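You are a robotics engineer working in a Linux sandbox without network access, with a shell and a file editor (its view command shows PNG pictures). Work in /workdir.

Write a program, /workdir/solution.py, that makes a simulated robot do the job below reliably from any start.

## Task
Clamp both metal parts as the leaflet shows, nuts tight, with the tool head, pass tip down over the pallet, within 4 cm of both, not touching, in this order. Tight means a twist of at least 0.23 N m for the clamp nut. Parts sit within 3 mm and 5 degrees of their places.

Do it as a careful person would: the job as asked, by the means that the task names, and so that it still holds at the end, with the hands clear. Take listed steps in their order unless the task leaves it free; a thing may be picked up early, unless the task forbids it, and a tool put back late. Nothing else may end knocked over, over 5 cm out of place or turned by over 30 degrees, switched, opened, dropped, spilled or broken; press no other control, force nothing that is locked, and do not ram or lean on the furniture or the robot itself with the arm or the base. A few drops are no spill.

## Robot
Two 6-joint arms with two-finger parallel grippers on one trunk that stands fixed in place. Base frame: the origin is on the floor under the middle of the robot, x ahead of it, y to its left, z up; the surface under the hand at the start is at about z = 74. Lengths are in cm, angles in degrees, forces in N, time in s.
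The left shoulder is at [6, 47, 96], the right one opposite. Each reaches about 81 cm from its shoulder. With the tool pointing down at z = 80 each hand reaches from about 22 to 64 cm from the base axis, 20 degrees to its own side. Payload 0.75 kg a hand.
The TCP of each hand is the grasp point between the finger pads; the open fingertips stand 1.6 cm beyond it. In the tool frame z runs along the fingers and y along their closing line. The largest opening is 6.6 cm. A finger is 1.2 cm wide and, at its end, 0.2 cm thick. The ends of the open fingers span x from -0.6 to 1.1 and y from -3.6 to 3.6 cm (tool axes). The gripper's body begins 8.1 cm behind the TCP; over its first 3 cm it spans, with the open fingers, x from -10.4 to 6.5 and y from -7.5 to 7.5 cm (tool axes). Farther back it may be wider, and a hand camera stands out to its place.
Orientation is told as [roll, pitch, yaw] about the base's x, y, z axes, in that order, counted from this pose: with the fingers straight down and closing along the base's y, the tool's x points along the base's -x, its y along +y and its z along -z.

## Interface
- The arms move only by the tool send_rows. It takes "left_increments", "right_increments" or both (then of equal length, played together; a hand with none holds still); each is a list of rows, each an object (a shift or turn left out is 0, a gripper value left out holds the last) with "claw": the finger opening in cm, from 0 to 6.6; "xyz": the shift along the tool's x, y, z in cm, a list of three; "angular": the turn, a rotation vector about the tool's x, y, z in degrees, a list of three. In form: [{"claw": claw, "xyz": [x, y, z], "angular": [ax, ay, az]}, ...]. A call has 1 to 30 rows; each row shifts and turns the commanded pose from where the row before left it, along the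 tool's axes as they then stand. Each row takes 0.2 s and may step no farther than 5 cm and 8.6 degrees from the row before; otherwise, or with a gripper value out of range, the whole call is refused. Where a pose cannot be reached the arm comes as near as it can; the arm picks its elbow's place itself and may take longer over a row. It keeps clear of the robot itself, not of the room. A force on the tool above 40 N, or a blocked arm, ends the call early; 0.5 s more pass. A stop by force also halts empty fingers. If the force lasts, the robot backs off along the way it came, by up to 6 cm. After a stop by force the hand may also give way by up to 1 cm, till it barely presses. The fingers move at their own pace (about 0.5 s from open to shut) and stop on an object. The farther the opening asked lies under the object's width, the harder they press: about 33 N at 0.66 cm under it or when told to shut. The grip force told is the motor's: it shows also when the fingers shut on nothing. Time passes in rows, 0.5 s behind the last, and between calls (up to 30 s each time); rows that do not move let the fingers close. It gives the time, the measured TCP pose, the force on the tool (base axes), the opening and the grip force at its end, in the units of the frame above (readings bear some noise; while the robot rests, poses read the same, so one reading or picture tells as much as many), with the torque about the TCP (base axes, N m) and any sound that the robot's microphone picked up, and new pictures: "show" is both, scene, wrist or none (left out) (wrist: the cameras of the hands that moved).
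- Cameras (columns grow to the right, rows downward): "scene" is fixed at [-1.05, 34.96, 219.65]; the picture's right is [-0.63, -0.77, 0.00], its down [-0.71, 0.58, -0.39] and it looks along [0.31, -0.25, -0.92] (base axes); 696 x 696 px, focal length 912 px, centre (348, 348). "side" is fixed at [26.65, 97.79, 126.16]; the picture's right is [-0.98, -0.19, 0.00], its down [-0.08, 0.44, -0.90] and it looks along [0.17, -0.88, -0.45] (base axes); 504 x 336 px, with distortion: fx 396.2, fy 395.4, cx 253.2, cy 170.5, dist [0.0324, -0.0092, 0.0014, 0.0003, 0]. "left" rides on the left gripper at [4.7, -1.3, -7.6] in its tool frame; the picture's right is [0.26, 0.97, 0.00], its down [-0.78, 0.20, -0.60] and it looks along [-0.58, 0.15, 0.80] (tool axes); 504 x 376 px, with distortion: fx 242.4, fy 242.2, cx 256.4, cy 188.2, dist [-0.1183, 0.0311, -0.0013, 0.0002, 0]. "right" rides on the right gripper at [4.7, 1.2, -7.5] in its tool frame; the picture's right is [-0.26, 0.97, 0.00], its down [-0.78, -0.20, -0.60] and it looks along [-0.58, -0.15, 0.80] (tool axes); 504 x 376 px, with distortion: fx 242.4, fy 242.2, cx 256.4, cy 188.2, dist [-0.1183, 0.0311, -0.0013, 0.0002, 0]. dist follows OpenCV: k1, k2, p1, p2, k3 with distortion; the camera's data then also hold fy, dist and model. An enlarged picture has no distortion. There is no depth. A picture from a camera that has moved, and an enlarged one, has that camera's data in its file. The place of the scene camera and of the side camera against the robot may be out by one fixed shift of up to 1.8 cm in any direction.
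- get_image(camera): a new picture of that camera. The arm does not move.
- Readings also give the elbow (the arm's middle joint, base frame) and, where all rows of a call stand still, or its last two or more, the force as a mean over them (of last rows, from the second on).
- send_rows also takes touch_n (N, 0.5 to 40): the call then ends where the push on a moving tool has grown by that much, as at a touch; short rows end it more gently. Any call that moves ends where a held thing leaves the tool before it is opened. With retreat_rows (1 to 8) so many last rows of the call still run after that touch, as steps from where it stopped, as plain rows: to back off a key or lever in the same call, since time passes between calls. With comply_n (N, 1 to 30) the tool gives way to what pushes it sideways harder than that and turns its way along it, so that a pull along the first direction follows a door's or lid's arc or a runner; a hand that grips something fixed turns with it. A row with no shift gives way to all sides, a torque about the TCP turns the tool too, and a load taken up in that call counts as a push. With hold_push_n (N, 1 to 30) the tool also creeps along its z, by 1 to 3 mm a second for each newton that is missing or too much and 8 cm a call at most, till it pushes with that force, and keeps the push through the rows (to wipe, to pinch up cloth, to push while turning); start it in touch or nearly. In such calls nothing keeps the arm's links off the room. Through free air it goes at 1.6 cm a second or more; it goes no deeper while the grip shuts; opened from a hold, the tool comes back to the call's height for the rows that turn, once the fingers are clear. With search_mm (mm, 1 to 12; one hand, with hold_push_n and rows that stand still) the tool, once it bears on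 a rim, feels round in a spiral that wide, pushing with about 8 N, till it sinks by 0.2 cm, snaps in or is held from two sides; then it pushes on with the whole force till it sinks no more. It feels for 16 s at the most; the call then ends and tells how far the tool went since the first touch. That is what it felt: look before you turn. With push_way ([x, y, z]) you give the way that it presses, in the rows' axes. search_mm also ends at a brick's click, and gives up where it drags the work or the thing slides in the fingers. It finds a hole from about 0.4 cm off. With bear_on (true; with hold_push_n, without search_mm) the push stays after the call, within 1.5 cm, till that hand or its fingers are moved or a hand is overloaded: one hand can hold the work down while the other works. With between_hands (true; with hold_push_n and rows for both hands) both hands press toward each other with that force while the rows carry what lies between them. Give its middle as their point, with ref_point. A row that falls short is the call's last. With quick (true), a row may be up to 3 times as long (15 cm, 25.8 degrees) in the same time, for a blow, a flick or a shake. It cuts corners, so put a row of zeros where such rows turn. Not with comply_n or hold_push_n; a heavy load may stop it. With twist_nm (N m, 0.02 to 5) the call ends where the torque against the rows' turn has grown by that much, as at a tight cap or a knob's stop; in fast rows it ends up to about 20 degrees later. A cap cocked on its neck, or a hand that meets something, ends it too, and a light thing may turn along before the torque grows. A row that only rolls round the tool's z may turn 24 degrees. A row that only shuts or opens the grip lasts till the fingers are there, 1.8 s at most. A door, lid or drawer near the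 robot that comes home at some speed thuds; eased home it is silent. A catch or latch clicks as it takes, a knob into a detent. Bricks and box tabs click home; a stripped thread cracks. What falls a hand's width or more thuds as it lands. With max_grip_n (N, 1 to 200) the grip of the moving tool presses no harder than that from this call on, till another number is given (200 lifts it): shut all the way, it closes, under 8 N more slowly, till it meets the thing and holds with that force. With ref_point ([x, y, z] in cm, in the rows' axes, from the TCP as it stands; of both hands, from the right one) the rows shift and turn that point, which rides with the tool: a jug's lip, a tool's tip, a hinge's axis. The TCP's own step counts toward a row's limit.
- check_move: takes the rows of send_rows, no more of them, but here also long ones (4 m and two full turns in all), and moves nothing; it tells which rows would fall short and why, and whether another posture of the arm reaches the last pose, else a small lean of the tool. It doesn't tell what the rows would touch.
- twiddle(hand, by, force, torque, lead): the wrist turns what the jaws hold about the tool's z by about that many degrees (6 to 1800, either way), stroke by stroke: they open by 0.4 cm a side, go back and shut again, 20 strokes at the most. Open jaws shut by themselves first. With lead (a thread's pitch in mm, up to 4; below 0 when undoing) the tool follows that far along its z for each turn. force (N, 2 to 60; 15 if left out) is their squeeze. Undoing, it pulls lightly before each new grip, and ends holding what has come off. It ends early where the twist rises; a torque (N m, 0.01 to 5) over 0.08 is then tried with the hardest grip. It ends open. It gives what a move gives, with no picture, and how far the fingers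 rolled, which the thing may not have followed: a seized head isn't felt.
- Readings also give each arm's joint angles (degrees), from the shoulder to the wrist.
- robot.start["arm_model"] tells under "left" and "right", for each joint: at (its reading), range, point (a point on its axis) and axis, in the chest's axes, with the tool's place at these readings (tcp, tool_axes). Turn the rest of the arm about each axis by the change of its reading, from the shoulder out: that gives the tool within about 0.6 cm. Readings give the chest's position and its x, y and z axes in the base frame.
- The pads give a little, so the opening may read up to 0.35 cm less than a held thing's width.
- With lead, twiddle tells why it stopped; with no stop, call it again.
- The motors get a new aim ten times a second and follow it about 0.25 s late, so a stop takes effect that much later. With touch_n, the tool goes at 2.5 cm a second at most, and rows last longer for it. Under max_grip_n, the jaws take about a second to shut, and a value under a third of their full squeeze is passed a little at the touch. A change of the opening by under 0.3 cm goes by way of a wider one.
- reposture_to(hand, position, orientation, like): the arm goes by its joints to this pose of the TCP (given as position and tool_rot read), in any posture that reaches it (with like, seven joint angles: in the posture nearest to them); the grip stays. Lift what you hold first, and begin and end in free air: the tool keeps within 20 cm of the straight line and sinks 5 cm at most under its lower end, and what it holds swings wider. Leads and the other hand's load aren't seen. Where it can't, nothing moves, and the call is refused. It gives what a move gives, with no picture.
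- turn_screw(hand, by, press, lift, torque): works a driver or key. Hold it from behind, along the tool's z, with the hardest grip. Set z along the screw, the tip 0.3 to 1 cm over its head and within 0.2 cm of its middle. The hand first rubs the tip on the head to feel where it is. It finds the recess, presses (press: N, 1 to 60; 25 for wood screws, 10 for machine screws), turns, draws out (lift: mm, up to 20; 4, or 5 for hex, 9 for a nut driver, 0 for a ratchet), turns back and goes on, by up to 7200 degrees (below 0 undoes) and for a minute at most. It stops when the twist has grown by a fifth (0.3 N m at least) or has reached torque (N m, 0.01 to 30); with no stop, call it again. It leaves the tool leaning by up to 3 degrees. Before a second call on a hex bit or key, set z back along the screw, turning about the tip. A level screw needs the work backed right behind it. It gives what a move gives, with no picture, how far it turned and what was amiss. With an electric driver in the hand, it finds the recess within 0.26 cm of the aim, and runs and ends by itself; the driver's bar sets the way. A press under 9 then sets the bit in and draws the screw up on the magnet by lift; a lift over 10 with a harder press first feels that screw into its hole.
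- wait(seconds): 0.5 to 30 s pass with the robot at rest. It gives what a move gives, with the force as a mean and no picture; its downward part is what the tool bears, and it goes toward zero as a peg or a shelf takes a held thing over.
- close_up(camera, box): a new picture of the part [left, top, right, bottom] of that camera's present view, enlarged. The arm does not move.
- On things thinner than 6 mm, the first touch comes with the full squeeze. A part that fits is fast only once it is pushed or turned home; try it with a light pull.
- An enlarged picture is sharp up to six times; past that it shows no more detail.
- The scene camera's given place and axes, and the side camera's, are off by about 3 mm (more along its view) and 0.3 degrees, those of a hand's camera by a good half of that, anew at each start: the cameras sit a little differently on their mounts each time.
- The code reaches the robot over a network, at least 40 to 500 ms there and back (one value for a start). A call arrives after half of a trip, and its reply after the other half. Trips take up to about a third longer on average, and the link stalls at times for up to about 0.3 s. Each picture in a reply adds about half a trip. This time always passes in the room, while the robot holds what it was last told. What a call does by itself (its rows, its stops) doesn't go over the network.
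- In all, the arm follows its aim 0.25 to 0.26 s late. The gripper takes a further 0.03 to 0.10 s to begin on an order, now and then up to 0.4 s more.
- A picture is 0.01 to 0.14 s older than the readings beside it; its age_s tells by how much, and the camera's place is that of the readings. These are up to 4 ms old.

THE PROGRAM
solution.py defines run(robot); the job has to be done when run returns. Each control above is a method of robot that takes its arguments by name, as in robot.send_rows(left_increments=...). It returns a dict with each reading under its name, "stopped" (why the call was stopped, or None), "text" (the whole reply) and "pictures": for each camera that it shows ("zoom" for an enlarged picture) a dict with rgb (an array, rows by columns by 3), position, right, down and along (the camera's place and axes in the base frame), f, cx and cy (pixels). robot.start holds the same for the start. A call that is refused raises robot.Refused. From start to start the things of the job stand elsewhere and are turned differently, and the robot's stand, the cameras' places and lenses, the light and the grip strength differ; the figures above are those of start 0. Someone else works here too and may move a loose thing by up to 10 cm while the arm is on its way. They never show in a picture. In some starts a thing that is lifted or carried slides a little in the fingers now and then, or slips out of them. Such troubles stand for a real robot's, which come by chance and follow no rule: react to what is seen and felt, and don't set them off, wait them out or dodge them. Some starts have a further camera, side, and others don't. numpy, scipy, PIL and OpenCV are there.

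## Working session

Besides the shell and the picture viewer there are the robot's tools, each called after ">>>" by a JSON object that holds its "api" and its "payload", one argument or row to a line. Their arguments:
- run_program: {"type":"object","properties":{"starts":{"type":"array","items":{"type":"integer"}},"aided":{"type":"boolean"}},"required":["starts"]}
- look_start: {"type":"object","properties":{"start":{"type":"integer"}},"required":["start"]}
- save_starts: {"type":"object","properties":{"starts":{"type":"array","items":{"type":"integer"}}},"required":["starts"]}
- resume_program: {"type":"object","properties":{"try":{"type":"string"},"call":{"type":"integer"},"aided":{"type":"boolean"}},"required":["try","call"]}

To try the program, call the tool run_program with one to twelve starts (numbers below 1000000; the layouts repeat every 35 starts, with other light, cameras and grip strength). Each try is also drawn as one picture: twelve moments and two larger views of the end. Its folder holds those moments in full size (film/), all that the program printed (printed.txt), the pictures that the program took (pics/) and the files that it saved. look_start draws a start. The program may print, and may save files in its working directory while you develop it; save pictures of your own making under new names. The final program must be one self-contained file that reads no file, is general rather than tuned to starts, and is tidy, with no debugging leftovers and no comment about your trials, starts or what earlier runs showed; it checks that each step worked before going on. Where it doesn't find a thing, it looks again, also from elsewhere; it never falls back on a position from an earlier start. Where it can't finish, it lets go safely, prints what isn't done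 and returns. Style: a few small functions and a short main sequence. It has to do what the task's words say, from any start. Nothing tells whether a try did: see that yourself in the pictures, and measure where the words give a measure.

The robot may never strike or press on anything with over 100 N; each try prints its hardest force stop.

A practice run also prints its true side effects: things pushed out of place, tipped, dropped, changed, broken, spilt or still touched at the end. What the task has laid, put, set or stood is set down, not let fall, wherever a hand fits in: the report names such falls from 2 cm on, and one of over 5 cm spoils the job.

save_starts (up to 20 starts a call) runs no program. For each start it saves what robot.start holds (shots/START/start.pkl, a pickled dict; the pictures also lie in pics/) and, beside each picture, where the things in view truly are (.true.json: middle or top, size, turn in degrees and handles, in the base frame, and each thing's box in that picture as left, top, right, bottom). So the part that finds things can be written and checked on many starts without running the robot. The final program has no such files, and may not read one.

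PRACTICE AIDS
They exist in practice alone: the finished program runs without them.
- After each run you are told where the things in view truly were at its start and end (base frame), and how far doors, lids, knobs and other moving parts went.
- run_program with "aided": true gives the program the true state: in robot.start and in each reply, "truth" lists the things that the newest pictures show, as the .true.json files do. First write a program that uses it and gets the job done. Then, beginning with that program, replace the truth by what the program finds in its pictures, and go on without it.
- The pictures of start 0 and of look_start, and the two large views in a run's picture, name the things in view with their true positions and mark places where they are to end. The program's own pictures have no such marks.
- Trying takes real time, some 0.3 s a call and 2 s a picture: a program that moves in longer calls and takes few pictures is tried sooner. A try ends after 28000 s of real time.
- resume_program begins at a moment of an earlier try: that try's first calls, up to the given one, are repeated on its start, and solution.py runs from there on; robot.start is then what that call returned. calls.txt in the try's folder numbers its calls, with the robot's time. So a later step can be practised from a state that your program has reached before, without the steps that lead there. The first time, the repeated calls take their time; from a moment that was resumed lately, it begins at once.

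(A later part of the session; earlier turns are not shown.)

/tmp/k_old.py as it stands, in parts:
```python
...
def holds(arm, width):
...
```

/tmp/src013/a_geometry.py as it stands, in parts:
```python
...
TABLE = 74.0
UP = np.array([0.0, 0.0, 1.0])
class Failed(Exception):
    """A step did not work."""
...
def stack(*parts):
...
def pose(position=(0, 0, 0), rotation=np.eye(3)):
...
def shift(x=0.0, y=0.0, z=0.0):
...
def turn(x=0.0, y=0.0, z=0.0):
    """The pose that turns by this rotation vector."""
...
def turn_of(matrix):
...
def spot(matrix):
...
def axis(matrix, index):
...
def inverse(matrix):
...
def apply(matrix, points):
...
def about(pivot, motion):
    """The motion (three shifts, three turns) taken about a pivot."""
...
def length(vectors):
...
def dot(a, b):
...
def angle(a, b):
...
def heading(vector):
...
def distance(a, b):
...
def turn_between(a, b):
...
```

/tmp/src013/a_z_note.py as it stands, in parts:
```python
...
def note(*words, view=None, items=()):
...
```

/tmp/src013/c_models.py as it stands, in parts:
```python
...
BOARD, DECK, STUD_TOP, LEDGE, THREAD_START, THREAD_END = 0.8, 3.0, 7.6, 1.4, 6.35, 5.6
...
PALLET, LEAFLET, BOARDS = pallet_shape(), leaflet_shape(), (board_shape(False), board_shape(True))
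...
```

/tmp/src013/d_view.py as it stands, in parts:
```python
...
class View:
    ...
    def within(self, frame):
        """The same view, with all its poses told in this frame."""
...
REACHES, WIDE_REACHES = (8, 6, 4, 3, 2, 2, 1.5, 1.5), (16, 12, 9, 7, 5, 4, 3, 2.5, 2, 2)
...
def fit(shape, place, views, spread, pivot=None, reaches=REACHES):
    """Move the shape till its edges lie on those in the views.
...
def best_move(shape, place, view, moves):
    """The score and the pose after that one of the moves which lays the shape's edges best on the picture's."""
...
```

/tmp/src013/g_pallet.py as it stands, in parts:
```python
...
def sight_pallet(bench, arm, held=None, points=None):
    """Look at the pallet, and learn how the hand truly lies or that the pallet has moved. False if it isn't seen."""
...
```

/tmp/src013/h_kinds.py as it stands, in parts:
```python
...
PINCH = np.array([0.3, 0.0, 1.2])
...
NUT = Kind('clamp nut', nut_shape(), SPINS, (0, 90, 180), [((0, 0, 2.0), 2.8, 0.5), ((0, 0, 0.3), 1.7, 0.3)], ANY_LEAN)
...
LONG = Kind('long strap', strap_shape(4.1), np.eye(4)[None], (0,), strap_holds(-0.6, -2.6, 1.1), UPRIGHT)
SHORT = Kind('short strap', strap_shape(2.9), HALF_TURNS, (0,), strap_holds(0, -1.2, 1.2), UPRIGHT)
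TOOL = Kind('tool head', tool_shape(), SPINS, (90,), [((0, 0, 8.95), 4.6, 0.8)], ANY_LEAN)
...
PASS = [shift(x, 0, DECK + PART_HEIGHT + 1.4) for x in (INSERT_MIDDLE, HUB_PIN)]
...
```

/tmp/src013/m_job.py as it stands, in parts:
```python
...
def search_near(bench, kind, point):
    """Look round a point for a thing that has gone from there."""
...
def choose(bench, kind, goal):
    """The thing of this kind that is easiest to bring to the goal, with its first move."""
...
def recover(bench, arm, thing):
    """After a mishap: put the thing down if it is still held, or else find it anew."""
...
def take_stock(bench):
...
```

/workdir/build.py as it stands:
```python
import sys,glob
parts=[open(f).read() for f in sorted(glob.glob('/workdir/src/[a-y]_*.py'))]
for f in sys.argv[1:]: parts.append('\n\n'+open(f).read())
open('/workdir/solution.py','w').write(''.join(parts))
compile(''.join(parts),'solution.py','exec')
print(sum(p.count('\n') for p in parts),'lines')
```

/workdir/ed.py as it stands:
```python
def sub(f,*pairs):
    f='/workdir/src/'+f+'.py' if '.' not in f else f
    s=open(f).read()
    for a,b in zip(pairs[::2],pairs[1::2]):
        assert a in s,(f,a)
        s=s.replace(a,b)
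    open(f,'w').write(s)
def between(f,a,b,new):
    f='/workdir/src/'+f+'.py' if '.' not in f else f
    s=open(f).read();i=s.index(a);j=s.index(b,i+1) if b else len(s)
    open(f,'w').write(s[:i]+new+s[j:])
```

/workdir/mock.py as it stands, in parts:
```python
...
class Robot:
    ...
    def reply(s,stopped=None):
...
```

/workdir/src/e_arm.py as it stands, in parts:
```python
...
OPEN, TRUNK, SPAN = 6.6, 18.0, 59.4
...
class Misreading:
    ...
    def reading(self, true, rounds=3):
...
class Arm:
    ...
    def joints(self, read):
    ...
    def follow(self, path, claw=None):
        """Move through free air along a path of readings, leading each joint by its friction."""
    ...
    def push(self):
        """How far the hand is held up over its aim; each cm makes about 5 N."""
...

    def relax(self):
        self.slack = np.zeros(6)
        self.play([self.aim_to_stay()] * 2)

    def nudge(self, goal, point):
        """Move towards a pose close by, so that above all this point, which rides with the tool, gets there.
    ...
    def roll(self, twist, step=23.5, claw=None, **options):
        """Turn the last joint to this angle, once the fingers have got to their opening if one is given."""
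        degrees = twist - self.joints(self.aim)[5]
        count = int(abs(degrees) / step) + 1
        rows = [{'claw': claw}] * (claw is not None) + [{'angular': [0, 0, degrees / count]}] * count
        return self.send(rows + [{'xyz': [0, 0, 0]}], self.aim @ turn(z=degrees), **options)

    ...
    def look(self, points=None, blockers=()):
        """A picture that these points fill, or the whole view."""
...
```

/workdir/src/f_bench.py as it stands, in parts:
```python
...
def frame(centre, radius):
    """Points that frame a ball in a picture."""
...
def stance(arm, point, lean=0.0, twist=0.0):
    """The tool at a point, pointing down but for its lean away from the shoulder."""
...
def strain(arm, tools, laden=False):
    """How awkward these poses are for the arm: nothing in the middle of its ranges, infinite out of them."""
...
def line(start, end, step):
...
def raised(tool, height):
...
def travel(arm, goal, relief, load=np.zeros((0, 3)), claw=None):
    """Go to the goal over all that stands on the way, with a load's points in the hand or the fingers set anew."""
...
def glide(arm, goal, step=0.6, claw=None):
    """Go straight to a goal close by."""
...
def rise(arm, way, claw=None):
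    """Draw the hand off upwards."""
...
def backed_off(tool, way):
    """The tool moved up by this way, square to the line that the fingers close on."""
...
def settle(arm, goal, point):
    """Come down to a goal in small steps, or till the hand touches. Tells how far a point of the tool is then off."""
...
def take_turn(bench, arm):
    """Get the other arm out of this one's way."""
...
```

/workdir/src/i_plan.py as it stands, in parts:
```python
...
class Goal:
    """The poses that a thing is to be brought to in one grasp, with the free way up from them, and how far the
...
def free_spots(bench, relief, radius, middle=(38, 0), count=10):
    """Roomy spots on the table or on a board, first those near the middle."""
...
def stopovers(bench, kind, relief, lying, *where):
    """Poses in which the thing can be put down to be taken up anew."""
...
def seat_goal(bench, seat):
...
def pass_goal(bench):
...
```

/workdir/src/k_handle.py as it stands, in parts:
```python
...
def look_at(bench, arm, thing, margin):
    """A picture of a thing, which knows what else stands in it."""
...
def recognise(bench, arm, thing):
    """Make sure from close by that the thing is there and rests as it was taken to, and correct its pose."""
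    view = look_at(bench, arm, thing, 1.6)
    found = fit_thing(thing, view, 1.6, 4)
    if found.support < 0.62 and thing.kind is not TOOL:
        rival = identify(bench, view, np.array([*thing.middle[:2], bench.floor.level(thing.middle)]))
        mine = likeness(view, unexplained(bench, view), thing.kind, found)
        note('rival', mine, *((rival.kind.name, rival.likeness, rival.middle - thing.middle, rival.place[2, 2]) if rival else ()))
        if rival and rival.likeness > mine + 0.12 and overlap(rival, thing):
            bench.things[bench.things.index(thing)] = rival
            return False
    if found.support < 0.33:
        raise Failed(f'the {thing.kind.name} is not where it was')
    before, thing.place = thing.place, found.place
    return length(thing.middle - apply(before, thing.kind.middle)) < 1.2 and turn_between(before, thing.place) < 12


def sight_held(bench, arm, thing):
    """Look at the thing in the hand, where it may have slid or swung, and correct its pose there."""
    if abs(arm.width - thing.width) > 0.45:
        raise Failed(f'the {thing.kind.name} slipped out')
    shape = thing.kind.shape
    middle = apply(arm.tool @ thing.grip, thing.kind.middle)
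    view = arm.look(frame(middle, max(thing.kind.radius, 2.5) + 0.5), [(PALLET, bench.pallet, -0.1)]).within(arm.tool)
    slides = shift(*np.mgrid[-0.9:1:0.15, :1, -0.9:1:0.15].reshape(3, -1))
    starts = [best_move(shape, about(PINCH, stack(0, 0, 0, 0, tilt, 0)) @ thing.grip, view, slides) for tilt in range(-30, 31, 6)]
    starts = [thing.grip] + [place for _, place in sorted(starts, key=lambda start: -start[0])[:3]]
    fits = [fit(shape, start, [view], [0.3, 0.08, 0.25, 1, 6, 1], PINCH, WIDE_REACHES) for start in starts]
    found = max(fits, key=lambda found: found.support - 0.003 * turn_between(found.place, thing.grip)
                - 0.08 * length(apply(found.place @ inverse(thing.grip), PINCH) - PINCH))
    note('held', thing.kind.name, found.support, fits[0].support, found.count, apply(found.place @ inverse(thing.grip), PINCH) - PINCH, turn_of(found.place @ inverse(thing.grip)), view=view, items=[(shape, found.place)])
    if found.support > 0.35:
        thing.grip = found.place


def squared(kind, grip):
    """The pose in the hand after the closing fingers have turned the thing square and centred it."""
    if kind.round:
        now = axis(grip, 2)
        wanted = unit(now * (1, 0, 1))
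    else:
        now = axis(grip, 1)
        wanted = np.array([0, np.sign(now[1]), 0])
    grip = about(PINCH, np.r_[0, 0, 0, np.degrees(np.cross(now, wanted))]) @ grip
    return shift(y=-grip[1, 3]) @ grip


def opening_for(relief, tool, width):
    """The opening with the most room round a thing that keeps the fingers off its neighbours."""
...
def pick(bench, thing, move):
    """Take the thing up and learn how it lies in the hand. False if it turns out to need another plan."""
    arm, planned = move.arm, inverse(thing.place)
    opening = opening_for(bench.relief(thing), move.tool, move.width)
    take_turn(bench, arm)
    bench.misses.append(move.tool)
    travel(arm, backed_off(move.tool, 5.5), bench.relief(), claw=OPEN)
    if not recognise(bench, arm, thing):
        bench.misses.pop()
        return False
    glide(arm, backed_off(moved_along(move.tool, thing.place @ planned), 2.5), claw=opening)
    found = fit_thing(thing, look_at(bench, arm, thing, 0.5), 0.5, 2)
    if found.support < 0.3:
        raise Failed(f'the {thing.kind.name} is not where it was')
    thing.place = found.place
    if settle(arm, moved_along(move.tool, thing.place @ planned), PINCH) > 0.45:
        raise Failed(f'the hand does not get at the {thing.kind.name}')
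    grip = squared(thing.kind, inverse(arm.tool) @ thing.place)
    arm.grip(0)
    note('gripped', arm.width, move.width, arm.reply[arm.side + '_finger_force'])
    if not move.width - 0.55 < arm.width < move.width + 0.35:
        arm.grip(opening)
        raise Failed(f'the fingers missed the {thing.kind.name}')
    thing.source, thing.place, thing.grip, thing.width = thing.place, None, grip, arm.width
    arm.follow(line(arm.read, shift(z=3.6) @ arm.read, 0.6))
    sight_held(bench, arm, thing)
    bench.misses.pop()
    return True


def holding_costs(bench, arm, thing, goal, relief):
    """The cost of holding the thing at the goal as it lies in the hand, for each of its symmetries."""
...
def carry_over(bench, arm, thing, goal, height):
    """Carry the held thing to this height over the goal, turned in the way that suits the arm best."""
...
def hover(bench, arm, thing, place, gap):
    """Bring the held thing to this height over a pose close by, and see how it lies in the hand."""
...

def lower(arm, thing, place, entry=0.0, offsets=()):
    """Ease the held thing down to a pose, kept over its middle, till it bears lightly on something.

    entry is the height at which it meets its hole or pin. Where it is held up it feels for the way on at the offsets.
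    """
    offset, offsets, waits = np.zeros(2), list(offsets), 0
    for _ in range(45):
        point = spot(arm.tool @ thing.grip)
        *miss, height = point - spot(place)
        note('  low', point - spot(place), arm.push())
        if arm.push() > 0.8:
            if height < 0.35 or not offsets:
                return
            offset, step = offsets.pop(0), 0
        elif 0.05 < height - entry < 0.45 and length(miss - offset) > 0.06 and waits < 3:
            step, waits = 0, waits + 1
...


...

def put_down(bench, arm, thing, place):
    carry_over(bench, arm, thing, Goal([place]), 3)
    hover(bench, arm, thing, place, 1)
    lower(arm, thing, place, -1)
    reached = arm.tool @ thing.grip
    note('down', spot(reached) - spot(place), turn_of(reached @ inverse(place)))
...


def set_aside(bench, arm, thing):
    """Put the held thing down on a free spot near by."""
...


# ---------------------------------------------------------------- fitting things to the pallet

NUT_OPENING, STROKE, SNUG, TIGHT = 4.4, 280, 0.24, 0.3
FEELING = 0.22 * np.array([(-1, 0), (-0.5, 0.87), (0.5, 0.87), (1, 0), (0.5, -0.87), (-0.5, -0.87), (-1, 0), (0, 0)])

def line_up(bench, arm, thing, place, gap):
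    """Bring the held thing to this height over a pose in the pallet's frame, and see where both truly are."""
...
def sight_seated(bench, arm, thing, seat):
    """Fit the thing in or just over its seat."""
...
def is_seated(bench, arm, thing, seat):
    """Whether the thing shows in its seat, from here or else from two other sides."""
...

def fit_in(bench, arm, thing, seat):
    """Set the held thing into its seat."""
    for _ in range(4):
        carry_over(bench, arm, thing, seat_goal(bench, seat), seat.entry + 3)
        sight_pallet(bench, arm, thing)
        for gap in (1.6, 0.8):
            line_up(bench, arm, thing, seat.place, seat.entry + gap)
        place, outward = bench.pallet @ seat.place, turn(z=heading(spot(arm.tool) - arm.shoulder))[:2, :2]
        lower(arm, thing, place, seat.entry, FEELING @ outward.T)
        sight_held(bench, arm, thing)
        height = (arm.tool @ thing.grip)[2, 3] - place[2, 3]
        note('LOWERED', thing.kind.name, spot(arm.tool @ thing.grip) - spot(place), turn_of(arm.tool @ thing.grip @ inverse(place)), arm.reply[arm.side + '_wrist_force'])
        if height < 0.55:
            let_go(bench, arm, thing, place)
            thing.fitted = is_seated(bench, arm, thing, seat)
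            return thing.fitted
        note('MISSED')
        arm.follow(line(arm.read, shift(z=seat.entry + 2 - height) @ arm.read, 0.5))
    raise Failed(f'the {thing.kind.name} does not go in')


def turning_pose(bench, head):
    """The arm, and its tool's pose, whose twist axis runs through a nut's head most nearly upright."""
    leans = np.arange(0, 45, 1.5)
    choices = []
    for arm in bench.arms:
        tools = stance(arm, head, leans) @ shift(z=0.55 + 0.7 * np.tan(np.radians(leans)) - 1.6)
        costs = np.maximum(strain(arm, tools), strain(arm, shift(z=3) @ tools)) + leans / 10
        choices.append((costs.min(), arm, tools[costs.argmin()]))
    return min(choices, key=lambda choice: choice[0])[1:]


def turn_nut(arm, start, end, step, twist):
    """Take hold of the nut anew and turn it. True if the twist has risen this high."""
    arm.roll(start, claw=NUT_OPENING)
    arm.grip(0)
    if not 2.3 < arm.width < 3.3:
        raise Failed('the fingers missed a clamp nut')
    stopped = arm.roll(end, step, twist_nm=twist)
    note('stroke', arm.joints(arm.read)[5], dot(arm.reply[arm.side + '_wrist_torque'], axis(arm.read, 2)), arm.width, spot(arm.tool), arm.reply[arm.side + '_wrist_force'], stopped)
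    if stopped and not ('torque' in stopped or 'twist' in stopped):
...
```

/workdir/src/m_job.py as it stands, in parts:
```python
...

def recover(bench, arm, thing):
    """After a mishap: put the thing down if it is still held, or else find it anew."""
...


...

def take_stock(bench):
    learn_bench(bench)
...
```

```bash
cd /workdir; grep -E "turning|stroke|NUT|settled" runs/013_start17/log.txt | sed -n '/turning/,$p' | cut -c1-110 | head -44;  grep -E "turning|stroke|NUT|settled" runs/013_start9/log.txt | sed -n '/turning/,$p' | cut -c1-110 | sed -n 27,48p
```

```text
[605 700s] turning left 0.00 [-37.17  43.35  66.83  -0.97  71.20   0.31] [47.74 14.97 83.40]
[613 708s] settled [-0.08  0.05 -0.25] [0.08 0.45 0.01]
[616 715s] stroke 139.16 -0.14 2.65 [47.57 14.85 82.78] [0.3, -2.2, 5.1] None
[619 724s] stroke 139.58 -0.12 2.65 [47.67 14.85 82.67] [-10.1, 5.3, 0.0] None
[622 733s] stroke 139.59 -0.09 2.62 [47.72 14.87 82.53] [-8.9, 3.6, -0.1] None
[625 742s] stroke 139.57 -0.11 2.65 [47.65 14.86 82.47] [11.6, -12.1, 3.9] None
[628 751s] stroke 139.38 -0.12 2.66 [47.65 14.86 82.42] [11.0, -10.0, 3.4] None
[631 760s] stroke 139.47 -0.09 2.69 [47.60 14.84 82.39] [2.1, -4.0, 0.5] None
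[634 769s] stroke 139.35 -0.12 2.67 [47.44 14.84 82.37] [0.2, -2.9, 0.3] None
[637 778s] stroke 132.30 0.37 2.65 [47.46 14.82 82.30] [9.9, -5.6, 2.2] stopped in row 13 (left hand): the tor
[640 784s] stroke -13.03 0.14 2.63 [47.36 15.00 82.28] [5.8, -3.8, 1.7] stopped in row 3 (left hand): the torq
[644 788s] NUT 0.56 [-0.09 -0.00  0.08] #245
[653 804s] settled [-0.03  0.05 -0.02] [-0.01 -0.05 -0.31]
[680 830s] turning right 15.00 [48.01 54.92 46.68 -1.79 62.00  0.10] [49.00 -0.93 83.18]
[688 838s] settled [-0.02 -0.14 -0.28] [-0.27  0.41 -0.27]
[691 845s] stroke 139.96 0.02 2.63 [48.88 -0.78 82.71] [5.4, 6.2, 3.9] None
[694 856s] stroke 138.98 -0.22 2.48 [49.07 -0.44 82.30] [-0.4, 0.5, -1.7] None
[697 864s] stroke 139.47 -0.20 2.42 [48.98 -0.79 81.97] [-5.9, -5.4, 1.0] None
[700 876s] stroke 139.97 -0.04 2.42 [48.93 -0.92 81.88] [-3.2, -3.0, -4.5] None
[703 885s] stroke 139.43 -0.13 2.42 [48.95 -0.85 81.80] [5.4, 7.3, -0.2] None
[706 894s] stroke 139.61 -0.16 2.44 [48.94 -0.84 81.72] [0.2, -0.2, -0.6] None
[709 905s] stroke 139.38 -0.10 2.42 [48.90 -0.88 81.64] [-0.3, -0.4, -6.6] None
[712 915s] stroke 139.59 -0.11 2.44 [48.92 -0.90 81.53] [20.7, 22.6, 0.1] None
[715 924s] stroke 42.03 0.15 2.46 [48.93 -0.94 81.53] [-12.2, -12.5, -0.3] stopped in row 9 (right hand): the 
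[718 932s] stroke 13.56 -0.12 2.44 [48.97 -0.92 81.52] [-13.9, -15.3, 0.2] None
[721 938s] stroke -60.32 0.26 2.46 [49.02 -1.02 81.52] [2.9, 3.0, 2.5] stopped in row 5 (right hand): the torq
[724 948s] stroke -15.46 0.04 3.82 [48.50 -2.11 81.02] [-7.6, -7.7, -0.6] stopped in row 4 (right hand): the f
[728 952s] NUT 0.47 [-0.06  0.04 -0.04] #263
[728 952s] turning right 15.00 [47.80 55.03 47.80 -1.34 60.88 -0.18] [49.00 -0.93 82.43]
[736 960s] settled [ 0.02  0.06 -0.45] [0.18 0.59 0.10]
[740 963s] NUT 0.51 [ 0.15  0.15 -0.32] #267
[740 963s] turning right 15.00 [47.80 55.03 47.80 -1.36 60.96 -0.08] [49.00 -0.93 82.43]
[748 971s] settled [-0.03 -0.02 -0.25] [-0.07  0.43  0.34]
[751 977s] stroke -57.26 -0.09 0.00 [49.62 -2.93 81.79] [-4.9, -8.0, 2.1] stopped in row 5 (right hand): the f
[755 981s] NUT 0.50 [-0.04  0.01 -0.02] #271
[755 981s] turning right 15.00 [47.79 55.02 47.85 -1.32 60.86 -0.17] [49.00 -0.93 82.43]
[763 989s] settled [-0.13 -0.05 -0.32] [ 0.03  0.64 -0.02]
[766 994s] stroke -116.14 0.29 2.58 [48.64 -0.68 81.84] [5.7, 7.0, 2.1] stopped in row 3 (right hand): the tor
[769 1003s] stroke 0.95 0.04 2.67 [48.82 -1.12 81.69] [-12.9, -13.3, 0.0] stopped in row 11 (right hand): the 
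[773 1006s] NUT 0.53 [-0.06  0.00  0.02] #275
[781 1017s] settled [-0.00  0.05 -0.16] [0.30 0.20 0.29]
[812 1044s] turning right 0.00 [39.12 48.76 56.44 -1.44 73.38  0.11] [ 50.19 -12.32  83.40]
[819 1052s] settled [-0.02 -0.04  0.03] [-0.25  0.14  0.12]
[822 1059s] stroke 139.53 -0.11 2.69 [ 50.13 -12.29  82.98] [-5.2, -2.6, 1.2] None
[809 1068s] settled [-0.04 -0.02 -0.08] [ 0.12  0.10 -0.44]
[841 1097s] turning right 0.00 [36.36 30.07 91.13  4.62 59.43 -5.95] [ 42.12 -18.14  83.40]
[849 1106s] settled [-0.00 -0.03 -0.38] [-0.12  0.23  0.33]
[852 1113s] stroke 140.00 -0.07 2.62 [ 42.10 -17.92  82.76] [-7.2, -4.7, 0.6] None
[855 1121s] stroke 139.84 -0.06 2.69 [ 42.09 -18.04  82.67] [1.1, -0.1, 3.0] None
[858 1129s] stroke 139.72 -0.13 2.70 [ 42.07 -18.07  82.62] [-7.3, -6.5, 0.0] None
[861 1138s] stroke 139.59 -0.11 2.64 [ 42.05 -18.08  82.57] [-7.2, -5.6, -0.2] None
[864 1146s] stroke 140.00 -0.01 2.64 [ 42.08 -18.06  82.55] [-2.0, -2.7, 0.0] None
[867 1154s] stroke 139.78 -0.04 2.67 [ 42.08 -18.07  82.49] [9.7, 5.9, 3.8] None
[870 1163s] stroke 139.93 -0.00 2.70 [ 42.06 -18.10  82.46] [1.1, -0.5, 0.6] None
[873 1171s] stroke 128.84 0.29 2.53 [ 42.11 -17.40  82.47] [-5.8, -1.9, 0.4] stopped in row 13 (right hand): t
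[876 1181s] stroke 11.69 -0.40 2.66 [ 42.34 -18.07  82.51] [5.4, 0.1, 1.7] None
[879 1188s] stroke -47.93 0.01 0.00 [ 41.87 -20.20  82.28] [-4.4, -4.4, -0.6] stopped in row 5 (right hand): t
[883 1191s] NUT 0.59 [-0.04 -0.00  0.04] #307
[883 1191s] turning right 0.00 [36.43 30.79 91.36  4.75 58.46 -6.06] [ 42.12 -18.14  82.69]
[890 1198s] settled [-0.06 -0.04 -0.01] [-0.18  0.44  0.07]
[893 1205s] stroke -22.87 -0.06 0.00 [ 40.92 -19.83  82.35] [-1.1, 0.1, 5.5] stopped in row 6 (right hand): th
[897 1208s] NUT 0.53 [-0.05  0.01  0.00] #311
[897 1208s] turning right 0.00 [36.31 30.89 91.23  4.95 58.55 -6.35] [ 42.12 -18.14  82.65]
[905 1216s] settled [-0.01 -0.09 -0.01] [-0.21  0.10 -0.13]
[908 1222s] stroke -62.06 -0.04 0.00 [ 42.13 -20.22  82.17] [3.8, 0.2, 1.3] stopped in row 5 (right hand): the
[912 1226s] NUT 0.55 [-0.08  0.00  0.02] #315
```

```bash
cd /workdir; cat > /tmp/x.py <<'E'
from ed import *
between('k_handle',"def sight_held(","def squared(",'''def holds(arm, thing):
    return thing.grip is not None and abs(arm.width - thing.width) < 0.45


def sight_held(bench, arm, thing):
    """Look at the thing in the hand, and correct its pose there if it has clearly slid or swung."""
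    if not holds(arm, thing):
        raise Failed(f'the {thing.kind.name} slipped out')
    shape, grip = thing.kind.shape, thing.grip
    middle = apply(arm.tool @ grip, thing.kind.middle)
    view = arm.look(frame(middle, max(thing.kind.radius, 2.5) + 0.5), [(PALLET, bench.pallet, -0.1)]).within(arm.tool)
    stayed = fit(shape, grip, [view], [0.1, 0.04, 0.1, 0.3, 0.5, 0.3], PINCH)
    slides = shift(*np.mgrid[-0.9:1:0.15, :1, -0.9:1:0.15].reshape(3, -1))
    starts = [best_move(shape, about(PINCH, stack(0, 0, 0, 0, tilt, 0)) @ grip, view, slides) for tilt in range(-36, 37, 6)]
    starts = [grip] + [place for _, place in sorted(starts, key=lambda start: -start[0])[:4]]

    def merit(found):
        change = 0.003 * turn_between(found.place, grip) + 0.08 * length(apply(found.place @ inverse(grip), PINCH) - PINCH)
        return found.support * min(1, found.count / max(stayed.count, 1)) ** 0.5 - change - 0.04 * (found is not stayed)

    found = max([stayed] + [fit(shape, start, [view], [0.3, 0.08, 0.25, 1, 6, 1], PINCH, WIDE_REACHES) for start in starts],
                key=merit)
    note('held', thing.kind.name, found.support, stayed.support, found.count, apply(found.place @ inverse(grip), PINCH) - PINCH, turn_of(found.place @ inverse(grip)), '' if found is stayed else 'LOOSE', view=view, items=[(shape, found.place)])
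    if found.support > 0.35:
        thing.grip = found.place


''')
sub('k_handle',"""    bench.misses.append(move.tool)
""","","""        bench.misses.pop()
        return False""","        return False","""    sight_held(bench, arm, thing)
    bench.misses.pop()
""","""    sight_held(bench, arm, thing)
""","""    arm.follow(line(arm.read, shift(z=3.6) @ arm.read, 0.6))
""","""    glide(arm, shift(z=3.6) @ arm.tool)
""")
between('k_handle',"def lower(","def put_down(",'''def lower(arm, thing, place, entry, floor, offsets=()):
    """Ease the held thing down to a pose, kept over its middle, till it bears lightly on something.

    entry is the height at which it meets its hole or pin, and floor the one that it goes no lower than. Where it
    is held up, it feels for the way on at the offsets.
    """
    offset, offsets, waits = np.zeros(2), list(offsets), 0
    for _ in range(60):
        point = spot(arm.tool @ thing.grip)
        *miss, height = point - spot(place)
        note('  low', point - spot(place), arm.push())
        if arm.push() > 0.8:
            if height < 0.35 or not offsets:
                return
            offset, step = offsets.pop(0), 0
        elif (0.05 < height - entry < 0.45 or height < floor + 0.25) and length(miss - offset) > 0.06 and waits < 3:
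            step, waits = 0, waits + 1
        elif height < floor:
            return
        else:
            step, waits = np.clip(min(abs(height - entry), height - floor) - 0.2, 0.2, 0.45), max(waits - 2, 0)
        if arm.nudge(shift(*offset, height - step) @ place @ inverse(thing.grip), point):
            return


def let_go(bench, arm, thing, place):
    """Ease the pressure, open the fingers and draw them off."""
    thing.place, thing.grip = place, None
    if arm.push() > 0.4:
        arm.relax()
    arm.grip(opening_for(bench.relief(thing), arm.tool, arm.width + 0.2))
    rise(arm, 4)


''')
sub('k_handle',"    lower(arm, thing, place, -1)\n","    lower(arm, thing, place, -2, -0.7)\n")
between('k_handle',"def set_aside(","# ---------------------------------------------------------------- fitting",'''def set_aside(bench, arm, thing, *liked):
    """Put the held thing down: in one of the liked poses if the arm can do that, or else on a free spot."""
    relief, liked = bench.relief(), [*liked, thing.source]
    places = liked + [place for middle in (spot(arm.tool)[:2], (36, 22 * arm.sign))
                      for place in stopovers(bench, thing.kind, relief, True, middle, 5)]
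    costs = np.array([holding_costs(bench, arm, thing, Goal([place]), relief).min() + 4 * (abs(place[2, 2]) < 0.8)
                      for place in places])
    costs[:len(liked)] -= 3 * np.arange(len(liked), 0, -1)
    for k in np.argsort(costs)[:3]:
        try:
            return put_down(bench, arm, thing, places[k])
        except Failed as trouble:
            note('TROUBLE aside', trouble)
            if not holds(arm, thing):
                raise
    unload(bench, arm, thing)
    raise Failed(f'the {thing.kind.name} could not be set down as it should rest')


def unload(bench, arm, thing):
    """Feel down to a free spot with the held thing as it hangs, and let go of it there."""
    points = apply(thing.grip, thing.kind.points)
    point = free_spots(bench, bench.relief(), 2, (36, 22 * arm.sign), 1)[0]
    travel(arm, stance(arm, point + (points[:, 2].max() + 3) * UP), bench.relief(), points)
    place = shift(z=-3) @ arm.tool @ thing.grip
    lower(arm, thing, place, -4, -3)
    let_go(bench, arm, thing, place)


''')
between('k_handle',"NUT_OPENING, STROKE","FEELING =","")
between('k_handle',"def fit_in(",None,'''def fit_in(bench, arm, thing, seat):
    """Set the held thing into its seat. A strap is not pressed down, as it would slide along its slot."""
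    slotted = thing.kind in (LONG, SHORT)
    for _ in range(4):
        carry_over(bench, arm, thing, seat_goal(bench, seat), seat.entry + 3)
        sight_pallet(bench, arm, thing)
        for gap in (1.6, 0.8):
            line_up(bench, arm, thing, seat.place, seat.entry + gap)
        place, outward = bench.pallet @ seat.place, turn(z=heading(spot(arm.tool) - arm.shoulder))[:2, :2]
        lower(arm, thing, place, seat.entry, 0.25 if slotted else -0.9, FEELING @ outward.T)
        sight_held(bench, arm, thing)
        tool, height = arm.tool, (arm.tool @ thing.grip)[2, 3] - place[2, 3]
        note('LOWERED', thing.kind.name, spot(arm.tool @ thing.grip) - spot(place), turn_of(arm.tool @ thing.grip @ inverse(place)), arm.reply[arm.side + '_wrist_force'])
        if height < 0.55:
            let_go(bench, arm, thing, place)
            thing.fitted = is_seated(bench, arm, thing, seat)
            if thing.fitted and slotted:
                centre_strap(bench, arm, thing, seat, shift(z=-height) @ tool)
            return thing.fitted
        note('MISSED')
        glide(arm, shift(z=seat.entry + 2 - height) @ tool)
    raise Failed(f'the {thing.kind.name} does not go in')


def centre_strap(bench, arm, strap, seat, tool):
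    """Take a strap anew with the tool in this pose, and shift it till the stud is in the middle of its slot."""
    for _ in range(4):
        found = sight_seated(bench, arm, strap, seat)
        off = spot(inverse(strap.place) @ found.place)[0]
        note('CENTRE', off)
        if abs(off) < 0.18:
            return
        travel(arm, backed_off(tool, 3), bench.relief(), claw=opening_for(bench.relief(strap), tool, strap.width))
        if settle(arm, tool, PINCH) < 0.45:
            arm.grip(0)
            goal = pose(-off * axis(strap.place, 0)) @ arm.tool
            for _ in range(4):
                arm.nudge(goal, apply(arm.tool, PINCH))
                if length((apply(arm.tool, PINCH) - apply(goal, PINCH))[:2]) < 0.06:
                    break
        let_go(bench, arm, strap, strap.place)
    print(f'A {strap.kind.name} may lie off the middle of its slot.')


# ---------------------------------------------------------------- tightening and the tool's pass

NUT_HEAD = np.array([0.0, 0.0, 2.0])
NUT_OPENING, STROKE, LEAD = 4.4, 280, 0.125
SNUG, TIGHT = 0.16, 0.3


def turning_pose(bench, nut):
    """The arm, and its tool's pose, whose twist axis runs through a nut's head most nearly upright."""
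    leans = np.arange(0, 45, 1.5)
    choices = []
    for arm in bench.arms:
        tools = stance(arm, apply(nut.place, NUT_HEAD), leans) @ shift(z=0.4 + 0.7 * np.tan(np.radians(leans)) - 1.6)
        costs = np.maximum(strain(arm, tools), strain(arm, shift(z=3) @ tools)) + leans / 3
        choices.append((costs.min(), arm, tools[costs.argmin()]))
    return min(choices, key=lambda choice: choice[0])[1:]


def take_nut(arm, nut, grasp, twist):
    """Take hold of a nut with the last joint at this angle. A hand that has crept off is first set over it anew."""
    head = apply(inverse(grasp), NUT_HEAD)
    if length(apply(arm.tool, head) - apply(nut.place, NUT_HEAD)) > 0.6:
        arm.roll(0, claw=NUT_OPENING)
        glide(arm, shift(z=1.6) @ nut.place @ grasp)
        if settle(arm, nut.place @ grasp, head) > 0.55:
            raise Failed('the hand does not get at a clamp nut')
        arm.relax()
    arm.roll(twist, claw=NUT_OPENING)
    arm.grip(0)
    if not 2.3 < arm.width < 3.3:
        raise Failed('the fingers missed a clamp nut')


def turn_nut(arm, nut, twist, step, **options):
    """Turn the held nut till the last joint is at this angle. True if the call's own limit of torque ended that."""
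    before = arm.joints(arm.read)[5]
    stopped = arm.roll(twist, step, **options)
    turned = arm.joints(arm.read)[5] - before
    nut.place = raised(shift(z=-LEAD * turned / 360) @ nut.place, TABLE + THREAD_END)
    note('stroke', turned, arm.twisting(), arm.width, spot(arm.tool), nut.place[2, 3], arm.reply[arm.side + '_wrist_force'], stopped and stopped[30:70])
    if stopped and 'torque' not in stopped:
        raise Failed('the hand is stopped at a clamp nut')
    return bool(stopped)


def run_down(arm, nut, grasp):
    """Turn a nut in long strokes till it is snug, and then bit by bit till it has twice held against a tight twist."""
    for _ in range(16):
        take_nut(arm, nut, grasp, -STROKE / 2)
        if turn_nut(arm, nut, STROKE / 2, 10, twist_nm=SNUG):
            take_nut(arm, nut, grasp, -20)
            held = 0
            for twist in range(-14, 47, 6):
                turn_nut(arm, nut, twist, 2)
                held = held + 1 if arm.twisting() > TIGHT else 0
                if held == 2:
                    return True
    return False


def sight_nut(bench, arm, nut):
    """See how far down its stud a nut is."""
    sight_pallet(bench, arm, points=frame(nut.middle, 9)) or sight_pallet(bench, arm)
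    down = shift(z=TABLE + THREAD_END - nut.place[2, 3]) @ nut.place
    view = look_at(bench, arm, nut, 0.8)
    found = max((fit(NUT.shape, shift(z=z) @ down, [view], [0.07, 0.07, 0.3, 0.3, 0.3, 1]) for z in (0, 0.25, 0.5, 0.75)),
                key=lambda found: found.support)
    note('NUT', found.support, spot(found.place) - spot(down), view=view, items=[(NUT.shape, found.place)])
    if found.support > 0.3:
        nut.place = shift(z=np.clip(found.place[2, 3] - down[2, 3], 0, THREAD_START - THREAD_END)) @ down


def tighten(bench, nut):
    """Turn a nut down till it both feels tight and shows at the end of its way."""
    for _ in range(4):
        arm, tool = turning_pose(bench, nut)
        note('turning', arm.side, angle(axis(tool, 2), -UP), arm.joints(arm.misreading.reading(tool)), spot(tool))
        grasp, tight = inverse(nut.place) @ tool, False
        take_turn(bench, arm)
        try:
            travel(arm, shift(z=3) @ tool, bench.relief(), claw=NUT_OPENING)
            sight_pallet(bench, arm)
            glide(arm, shift(z=1.6) @ nut.place @ grasp)
            sight_pallet(bench, arm, points=frame(nut.middle, 8))
            tight = run_down(arm, nut, grasp)
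        except Failed as trouble:
            note('TROUBLE', trouble)
        arm.roll(0, claw=NUT_OPENING)
        rise(arm, 4, OPEN)
        sight_nut(bench, arm, nut)
        if tight and nut.place[2, 3] < TABLE + THREAD_END + 0.3:
            return
    raise Failed('a clamp nut does not come tight')


def pass_over(bench, arm, tool):
    """Pass the held tool head, tip down, just over both metal parts, a little higher over the nut between them."""
    carry_over(bench, arm, tool, pass_goal(bench), 4)
    sight_pallet(bench, arm, tool)
    for place in PASS:
        for gap in (2.5, 1.0):
            line_up(bench, arm, tool, place, gap)
        lower(arm, tool, bench.pallet @ place, -2, 0.2)
        sight_held(bench, arm, tool)
        tip = inverse(bench.pallet) @ arm.tool @ tool.grip
        note('TIP', spot(tip) - spot(place), angle(axis(tip, 2), UP))
        if distance(tip, place) > 0.8 or angle(axis(tip, 2), UP) > 10:
            raise Failed('the tool head did not get over a part')
        hover(bench, arm, tool, bench.pallet @ place, 2.5)
    return True
''')
sub('e_arm',"    def relax(self):",'''    def twisting(self):
        """The torque, in N m, that the hand puts on what it turns clockwise."""
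        return -dot(self.reply[self.side + '_wrist_torque'], axis(self.read, 2))

    def relax(self):''',"rows + [{'xyz': [0, 0, 0]}],","rows + [{'xyz': [0, 0, 0]}] * 2,")
between('m_job',"def recover(","def take_stock(",'''def recover(bench, arm, thing, *liked):
    """Put the thing down if it is still held, or else find it anew."""
    if holds(arm, thing):
        try:
            return set_aside(bench, arm, thing, *liked)
        except Failed:
            if holds(arm, thing):
                raise
    last = spot(arm.tool) if thing.place is None else thing.middle
    bench.things = [other for other in bench.things if other is not thing]
    search_near(bench, thing.kind, last)


def deliver(bench, kind, goal, finish):
    """Bring a thing of this kind to the goal, by stopovers where one grasp won't do, and finish with it there."""
    for _ in range(14):
        thing, move = choose(bench, kind, goal)
        note('PLAN', thing.kind.name, thing.middle, thing.likeness, move.cost, move.arm.side, angle(axis(move.tool, 2), -UP), None if move.stopover is None else spot(move.stopover))
        try:
            if not np.isfinite(move.cost):
                raise Failed(f'no hand gets at the {kind.name}')
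            if pick(bench, thing, move):
                if move.stopover is not None:
                    put_down(bench, move.arm, thing, move.stopover)
                elif finish(bench, move.arm, thing):
                    return move.arm, thing
        except Failed as trouble:
            note('TROUBLE', trouble)
            if thing.fitted:
                return move.arm, thing
            bench.misses.append(move.tool)
            recover(bench, move.arm, thing)
    raise Failed(f'the {kind.name} could not be brought to its place')


def fill(bench, seat):
    _, thing = deliver(bench, seat.kind, seat_goal(bench, seat), functools.partial(fit_in, seat=seat))
    if seat.kind is NUT:
        tighten(bench, thing)


def pass_tool(bench):
    home = choose(bench, TOOL, pass_goal(bench))[0].place
    recover(bench, *deliver(bench, TOOL, pass_goal(bench), pass_over), home)
    lies = choose(bench, TOOL, Goal([home]))[0].place
    note('HOME', spot(lies) - spot(home), angle(axis(lies, 2), axis(home, 2)))
    if distance(lies, home) > 3 or angle(axis(lies, 2), axis(home, 2)) > 18:
        deliver(bench, TOOL, Goal([home]), functools.partial(put_down, place=home))


''')
E
python3 - < /tmp/x.py; python3 build.py exp/main.py; cat mock.py | head -120
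```

```text
2297 lines
"""Offline stand-in for the robot: python3 mock.py START  (runs solution.py in /tmp/mockSTART)"""
import sys,os,runpy,pickle,cv2,numpy as np
sys.path.insert(0,'/workdir')
from dev import truth_of
G=runpy.run_path('/workdir/solution.py');G=G['pose'].__globals__
globals().update({k:v for k,v in G.items() if not k.startswith('__')})
SH={'pallet':(pallet_shape(),(225,215,220),3.8),'dowel pin':(pin_shape(),(200,195,190),1.3),'heel post':(post_shape(),(120,110,105),1.3),'clamp nut':(nut_shape(),(30,28,28),1.3),'hub blank':(hub_shape(),(140,140,150),1.9),'tread insert':(insert_shape(),(150,140,145),1.9),'long strap':(strap_shape(4.1),(75,68,92),.6),'short strap':(strap_shape(2.9),(80,60,55),.6),'tool head':(tool_shape(),(130,125,125),7.25)}
def faces(sh):
    if not hasattr(sh,'faces'):
        sh.faces=[]
        for c,pl in zip(sh.corners,sh.solids):
            sh.faces.append([(p,c[abs(c@p[:3]+p[3])<3e-3]) for p in pl])
    return sh.faces
class Robot:
    class Refused(Exception): pass
    def __init__(s,n):
        rng=np.random.default_rng(n);s.rng=rng
        st=pickle.load(open(f'/workdir/shots/{n%35}/start.pkl','rb'));s.t=0;s.things=[];s.truth=truth_of(n)
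        for o in s.truth:
            if o['name'] in SH:
                sh,col,h=SH[o['name']];tilt=o['tilt'] if o['tilt']>45 else 0
                P=pose(o['centre'])@turn(z=o['yaw']+90*(45<tilt<135))@turn(y=tilt)@shift(x=.6*(o['name']=='long strap'),z=-h)
                s.things.append([o['name'],sh,P,col])
            elif 'board' in o['name']:
                sh=board_shape(o['name'][0]=='c').box((-10,10),(-15,15),(0,.8))
                s.things.append([o['name'],sh,pose((*o['centre'][:2],74))@turn(z=o['yaw']),(80,100,128)])
        y=s.things[0][2][1,3]
        s.things.append(['leaflet',Shape().solid([(a,b,c) for a,c in((0,0),(14.8,26.5),(19.3,0)) for b in(-21,21)]),pose((max(64,s.things[0][2][0,3]+20),y,74)),(235,230,215)])
        s.h={}
        for side,sg in(('left',1),('right',-1)):
            m=Misreading(np.array([6,47*sg,96.]));m.state[:12]=rng.normal(size=12)*m.SPREAD[:12]*.8
            s.h[side]=dict(read=read_pose(st,side),aim=read_pose(st,side),w=6.6,m=m,mount=pose(rng.normal(size=3)*.1)@MOUNTS[side],held=None,S=m.shoulder)
        s.start=s.reply();s.start['pictures']={k:dict(st['pictures'][k],**s.cam(k)) for k in s.h}
        if os.environ.get('AIDED'): s.start['truth']=s.truth
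    def cam(s,k):
        c=s.h[k]['read']@MOUNTS[k];return dict(position=spot(c),right=c[:3,0],down=c[:3,1],along=c[:3,2])
    def tool(s,k): return s.h[k]['m'].true(s.h[k]['read'])
    def reply(s,stopped=None):
        o=dict(stopped=stopped,text='',time_s=s.t,pictures={})
        for k,h in s.h.items():
            o[k+'_position']=spot(h['read']).round(2);o[k+'_tool_rot']=Rotation.from_matrix(h['read'][:3,:3]@np.diag([-1.,1,-1])).as_euler('xyz',degrees=True).round(1)
            o[k+'_grip_width']=h['w'];o[k+'_finger_force']=33.*(h['held'] is not None);o[k+'_wrist_force']=np.zeros(3);o[k+'_wrist_torque']=np.array([0,0,h.get('tq',0)])
        return o
    def wait(s,seconds): s.t+=seconds;return s.reply()
    def grip(s,k,w):
        h=s.h[k];T=s.tool(k)
        if h['held'] is not None:
            if w>h['w']+.2: h['held']=None;h['w']=w
            return
        if w<h['w']:
            ys=np.arange(-h['w']/2,h['w']/2,.02)
            for t in s.things[1:]:
                ins=np.any([t[1].gap(apply(inverse(t[2])@T,stack(.3,ys,z)))<0 for z in(1.5,1.2,.9)],0)
                if ins.any() and np.ptp(ys[ins])>w:
                    t[2]=T@shift(y=-ys[ins].mean())@inverse(T)@t[2];h['held']=(t,inverse(T)@t[2]);h['w']=np.ptp(ys[ins])-.2;return
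        h['w']=w
    def send_rows(s,left_increments=None,right_increments=None,**kw):
        for k,rows in(('left',left_increments),('right',right_increments)):
            if not rows: continue
            h=s.h[k]
            if len(rows)>30: raise s.Refused('rows')
            for r in rows:
                d=pose(r.get('xyz',(0,0,0)))@turn(*r.get('angular',(0,0,0)))
                if length(spot(d))>5 or length(turn_of(d))>(24 if abs(np.array(r.get('angular',(0,0,0)))[:2]).max()<1e-9 else 8.6): raise s.Refused('step')
                h['aim']=h['aim']@d
                qa,q=posture(h['S'],h['aim'])[0],posture(h['S'],h['read'])[0]
                a=Arm.lag(type('A',(),dict(shoulder=h['S'])),qa,np.array([[1],[-1]]))
                h['read']=tool_at(h['S'],np.clip(q,qa-a[0],qa-a[1]))
                h['tq']=0
                if h['held'] is not None:
                    t=h['held'][0];L=apply(inverse(s.things[0][2]),spot(t[2]))
                    if t[0]=='clamp nut' and 'xyz' not in r and 'angular' in r:
                        t[2]=shift(z=max(5.6-L[2],-r['angular'][2]/360*.125))@t[2];h['held']=(t,inverse(s.tool(k))@t[2])
                    else:
                        N=s.tool(k)@h['held'][1];M=apply(inverse(s.things[0][2]),spot(N))
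                        if abs(M[1])<.5 and abs(M[0])<18 and t[0]!='tool head': low={'dowel pin':1.6+2.6*(N[2,2]<0),'heel post':1.8,'clamp nut':min(6.35,L[2]),'long strap':4.4,'short strap':4.4}.get(t[0],3);up=74+low-N[2,3]
                        else: up=74+.8*any('board' in b[0] and (abs(apply(inverse(b[2]),spot(N))[:2])<(10,15)).all() for b in s.things)-apply(N,t[1].extent())[:,2].min()
                        if up>0: h['read']=shift(z=up)@h['read']
                        t[2]=s.tool(k)@h['held'][1]
                    h['tq']=.4*(t[0]=='clamp nut' and L[2]<5.63)
                if 'claw' in r: s.grip(k,r['claw'])
                if h['tq']>kw.get('twist_nm',9): h['aim']=h['read'];return s.reply('the twist has grown')
                s.t+=.2
                pts=apply(s.tool(k),np.vstack([finger_points(h['w']),body_points(h['w'])]))
                for t in s.things:
                    if (h['held'] is None or t is not h['held'][0]) and length(pts-spot(t[2])).min()<32 and t[1].gap(apply(inverse(t[2]),pts)).min()<-.25: print('HIT',t[0],round(s.t,1))
                if pts[:,2].min()<73.9: print('HIT table',round(s.t,1))
        s.t+=.6;return s.reply()
    def close_up(s,camera,box):
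        h=s.h[camera];lens=s.start['pictures'][camera];b=np.array(box,float)
        c=(b.reshape(2,2)-(lens['cx'],lens['cy']))/lens['f'];c*=1-lens['dist'][0]*np.minimum(dot(c,c),1)[:,None]
        f=504/(c[1,0]-c[0,0]);cx,cy=-c[0]*f
        pic=dict(rgb=np.zeros((376,504,3),np.uint8),f=f,cx=cx,cy=cy,**s.cam(camera));v=View(pic,s.tool(camera)@h['mount'])
        im=np.empty((376,504,3),np.uint8);im[:]=(160,125,88)
        def poly(p,col):
            if ((p-v.eye)@v.camera[:3,2]).min()>.3: cv2.fillConvexPoly(im,cv2.convexHull(np.clip(v.project(p)*16,-3e5,3e5).round().astype(np.int32)),[int(x) for x in col],cv2.LINE_8,4)
        items=[]
        for n,sh,P,col in s.things+[['hand',hand_shape(h['w']),s.tool(camera),(20,20,20)]]:
            for c,fs in zip(sh.corners,faces(sh)):
                w=apply(P,c);flat=np.ptp(c,axis=0).max()>12.9
                items.append(((not flat,w[:,2].min().round(1)-.01*length(w.mean(0)-v.eye) if n!='hand' else 999),n,P,fs,col))
        a=np.linspace(0,6.283,20)
        for _,n,P,fs,col in sorted(items,key=lambda i:i[0]):
            e=apply(inverse(P),v.eye)
            for p,c in fs:
                if p[:3]@e+p[3]>0 and len(c)>2: poly(apply(P,c),np.array(col)*(.45+.55*max(0,(P[:3,:3]@p[:3])[2])))
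            if n=='pallet':
                for x in PIN_HOLES+POST_HOLES: r=.65 if x in PIN_HOLES else .55;poly(apply(P,stack(x+r*np.cos(a),r*np.sin(a),3)),(70,65,65))
        pic['rgb']=np.clip(cv2.GaussianBlur(im,(0,0),.7)+s.rng.normal(size=im.shape)*2,0,255).astype(np.uint8);s.t+=.3
        return dict(pictures=dict(zoom=pic),stopped=None,text='')
    def tell(s,bench):
        K={k.name:k for k in STOCK};D=bench.pallet@inverse(s.things[0][2])
        for n,sh,P,col in s.things[1:]:
            if n in K: bench.things.append(Thing(K[n],D@P))
            elif n=='leaflet': bench.fixtures.append((LEAFLET,D@P))
            else: bench.fixtures+=[(PLATE,D@P),(BOARDS[n[0]=='c'],D@P)]
        bench.table[:]=(GRID[...,0]>24.5)&(abs(GRID[...,1])<66);bench.bare=bench.table>0;bench.floor=Relief(bench.fixtures)
if __name__=='__main__':
    n=int(sys.argv[1]);os.makedirs(f'/tmp/mock{n}',exist_ok=True);os.chdir(f'/tmp/mock{n}');os.system('rm -rf dbg')
    r=Robot(n);G['run'](r);P=r.things[0][2]
```

```bash
cd /workdir; python3 - <<'E'
from ed import *
sub('mock.py',"dict(shoulder=h['S'])","dict(shoulder=h['S'],laden=h['held'] is not None and h['w']>4)","the twist has grown","the torque has grown")
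E
(QUICK=1 python3 mock.py 17 > /tmp/m17.txt 2>&1 &) ; QUICK=1 python3 mock.py 0 2>&1 | tail -25; sleep 20; tail -22 /tmp/m17.txt; for s in 0 17; do grep -E "TROUBLE|FAILED|Trace|Error|CENTRE|TIP|HOME|MISSED|turning|cpu" /tmp/mock$s/log.txt | cut -c1-150; done
```

```text
ERR Refused('rows')
time 566 [('dowel p', -2.8, -0.0, 1.6), ('dowel p', -8.8, -0.0, 1.6), ('tread i', -6.0, -0.0, 3.0), ('hub bla', 7.8, -0.1, 3.0), ('heel po', -16.8, -0.1, 1.8), ('heel po', 16.7, -0.0, 1.8), ('long st', -13.7, -0.1, 4.4), ('long st', 13.7, 0.0, 4.7), ('short s', 2.1, -0.0, 4.7), ('clamp n', 28.1, -13.2, 0.8), ('clamp n', 26.4, 7.1, 0.8), ('clamp n', -13.7, -0.1, 6.4), ('tool he', 33.4, 21.6, 0.7)]
FAILED the dowel pin could not be brought to its place
time 118 [('dowel p', 1.4, 13.3, 0.0), ('dowel p', -8.8, -0.0, 1.6), ('tread i', -30.0, 0.3, 0.8), ('hub bla', -27.4, 25.6, 0.0), ('heel po', -38.6, -6.6, 0.8), ('heel po', -30.6, 14.0, 0.8), ('long st', 45.7, -7.2, 0.5), ('long st', 35.0, 14.0, 0.5), ('short s', 30.4, -14.5, 1.2), ('clamp n', 20.6, 13.9, 0.0), ('clamp n', 0.9, -15.4, 0.0), ('clamp n', 38.2, 1.5, 0.8), ('tool he', 21.1, 8.7, 3.1)]
[315 396s] CENTRE 0.02
[354 440s] CENTRE -0.03
[393 482s] CENTRE -0.00
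[454 552s] turning left 0.00 [-37.37  31.11  88.64   0.28  59.95  -0.51] [43.25 18.54 83.55]
[466 566s] Traceback (most recent call last):
[466 566s] cpu 42.72
[62 86s] TROUBLE no hand gets at the dowel pin
[65 91s] TROUBLE no hand gets at the dowel pin
[68 93s] TROUBLE no hand gets at the dowel pin
[71 95s] TROUBLE no hand gets at the dowel pin
[74 96s] TROUBLE no hand gets at the dowel pin
[77 98s] TROUBLE no hand gets at the dowel pin
[80 99s] TROUBLE no hand gets at the dowel pin
[83 101s] TROUBLE no hand gets at the dowel pin
[86 103s] TROUBLE no hand gets at the dowel pin
[89 104s] TROUBLE no hand gets at the dowel pin
[92 106s] TROUBLE no hand gets at the dowel pin
[95 107s] TROUBLE no hand gets at the dowel pin
[98 109s] TROUBLE no hand gets at the dowel pin
[101 111s] TROUBLE no hand gets at the dowel pin
[104 112s] FAILED the dowel pin could not be brought to its place
[105 118s] cpu 17.91
```

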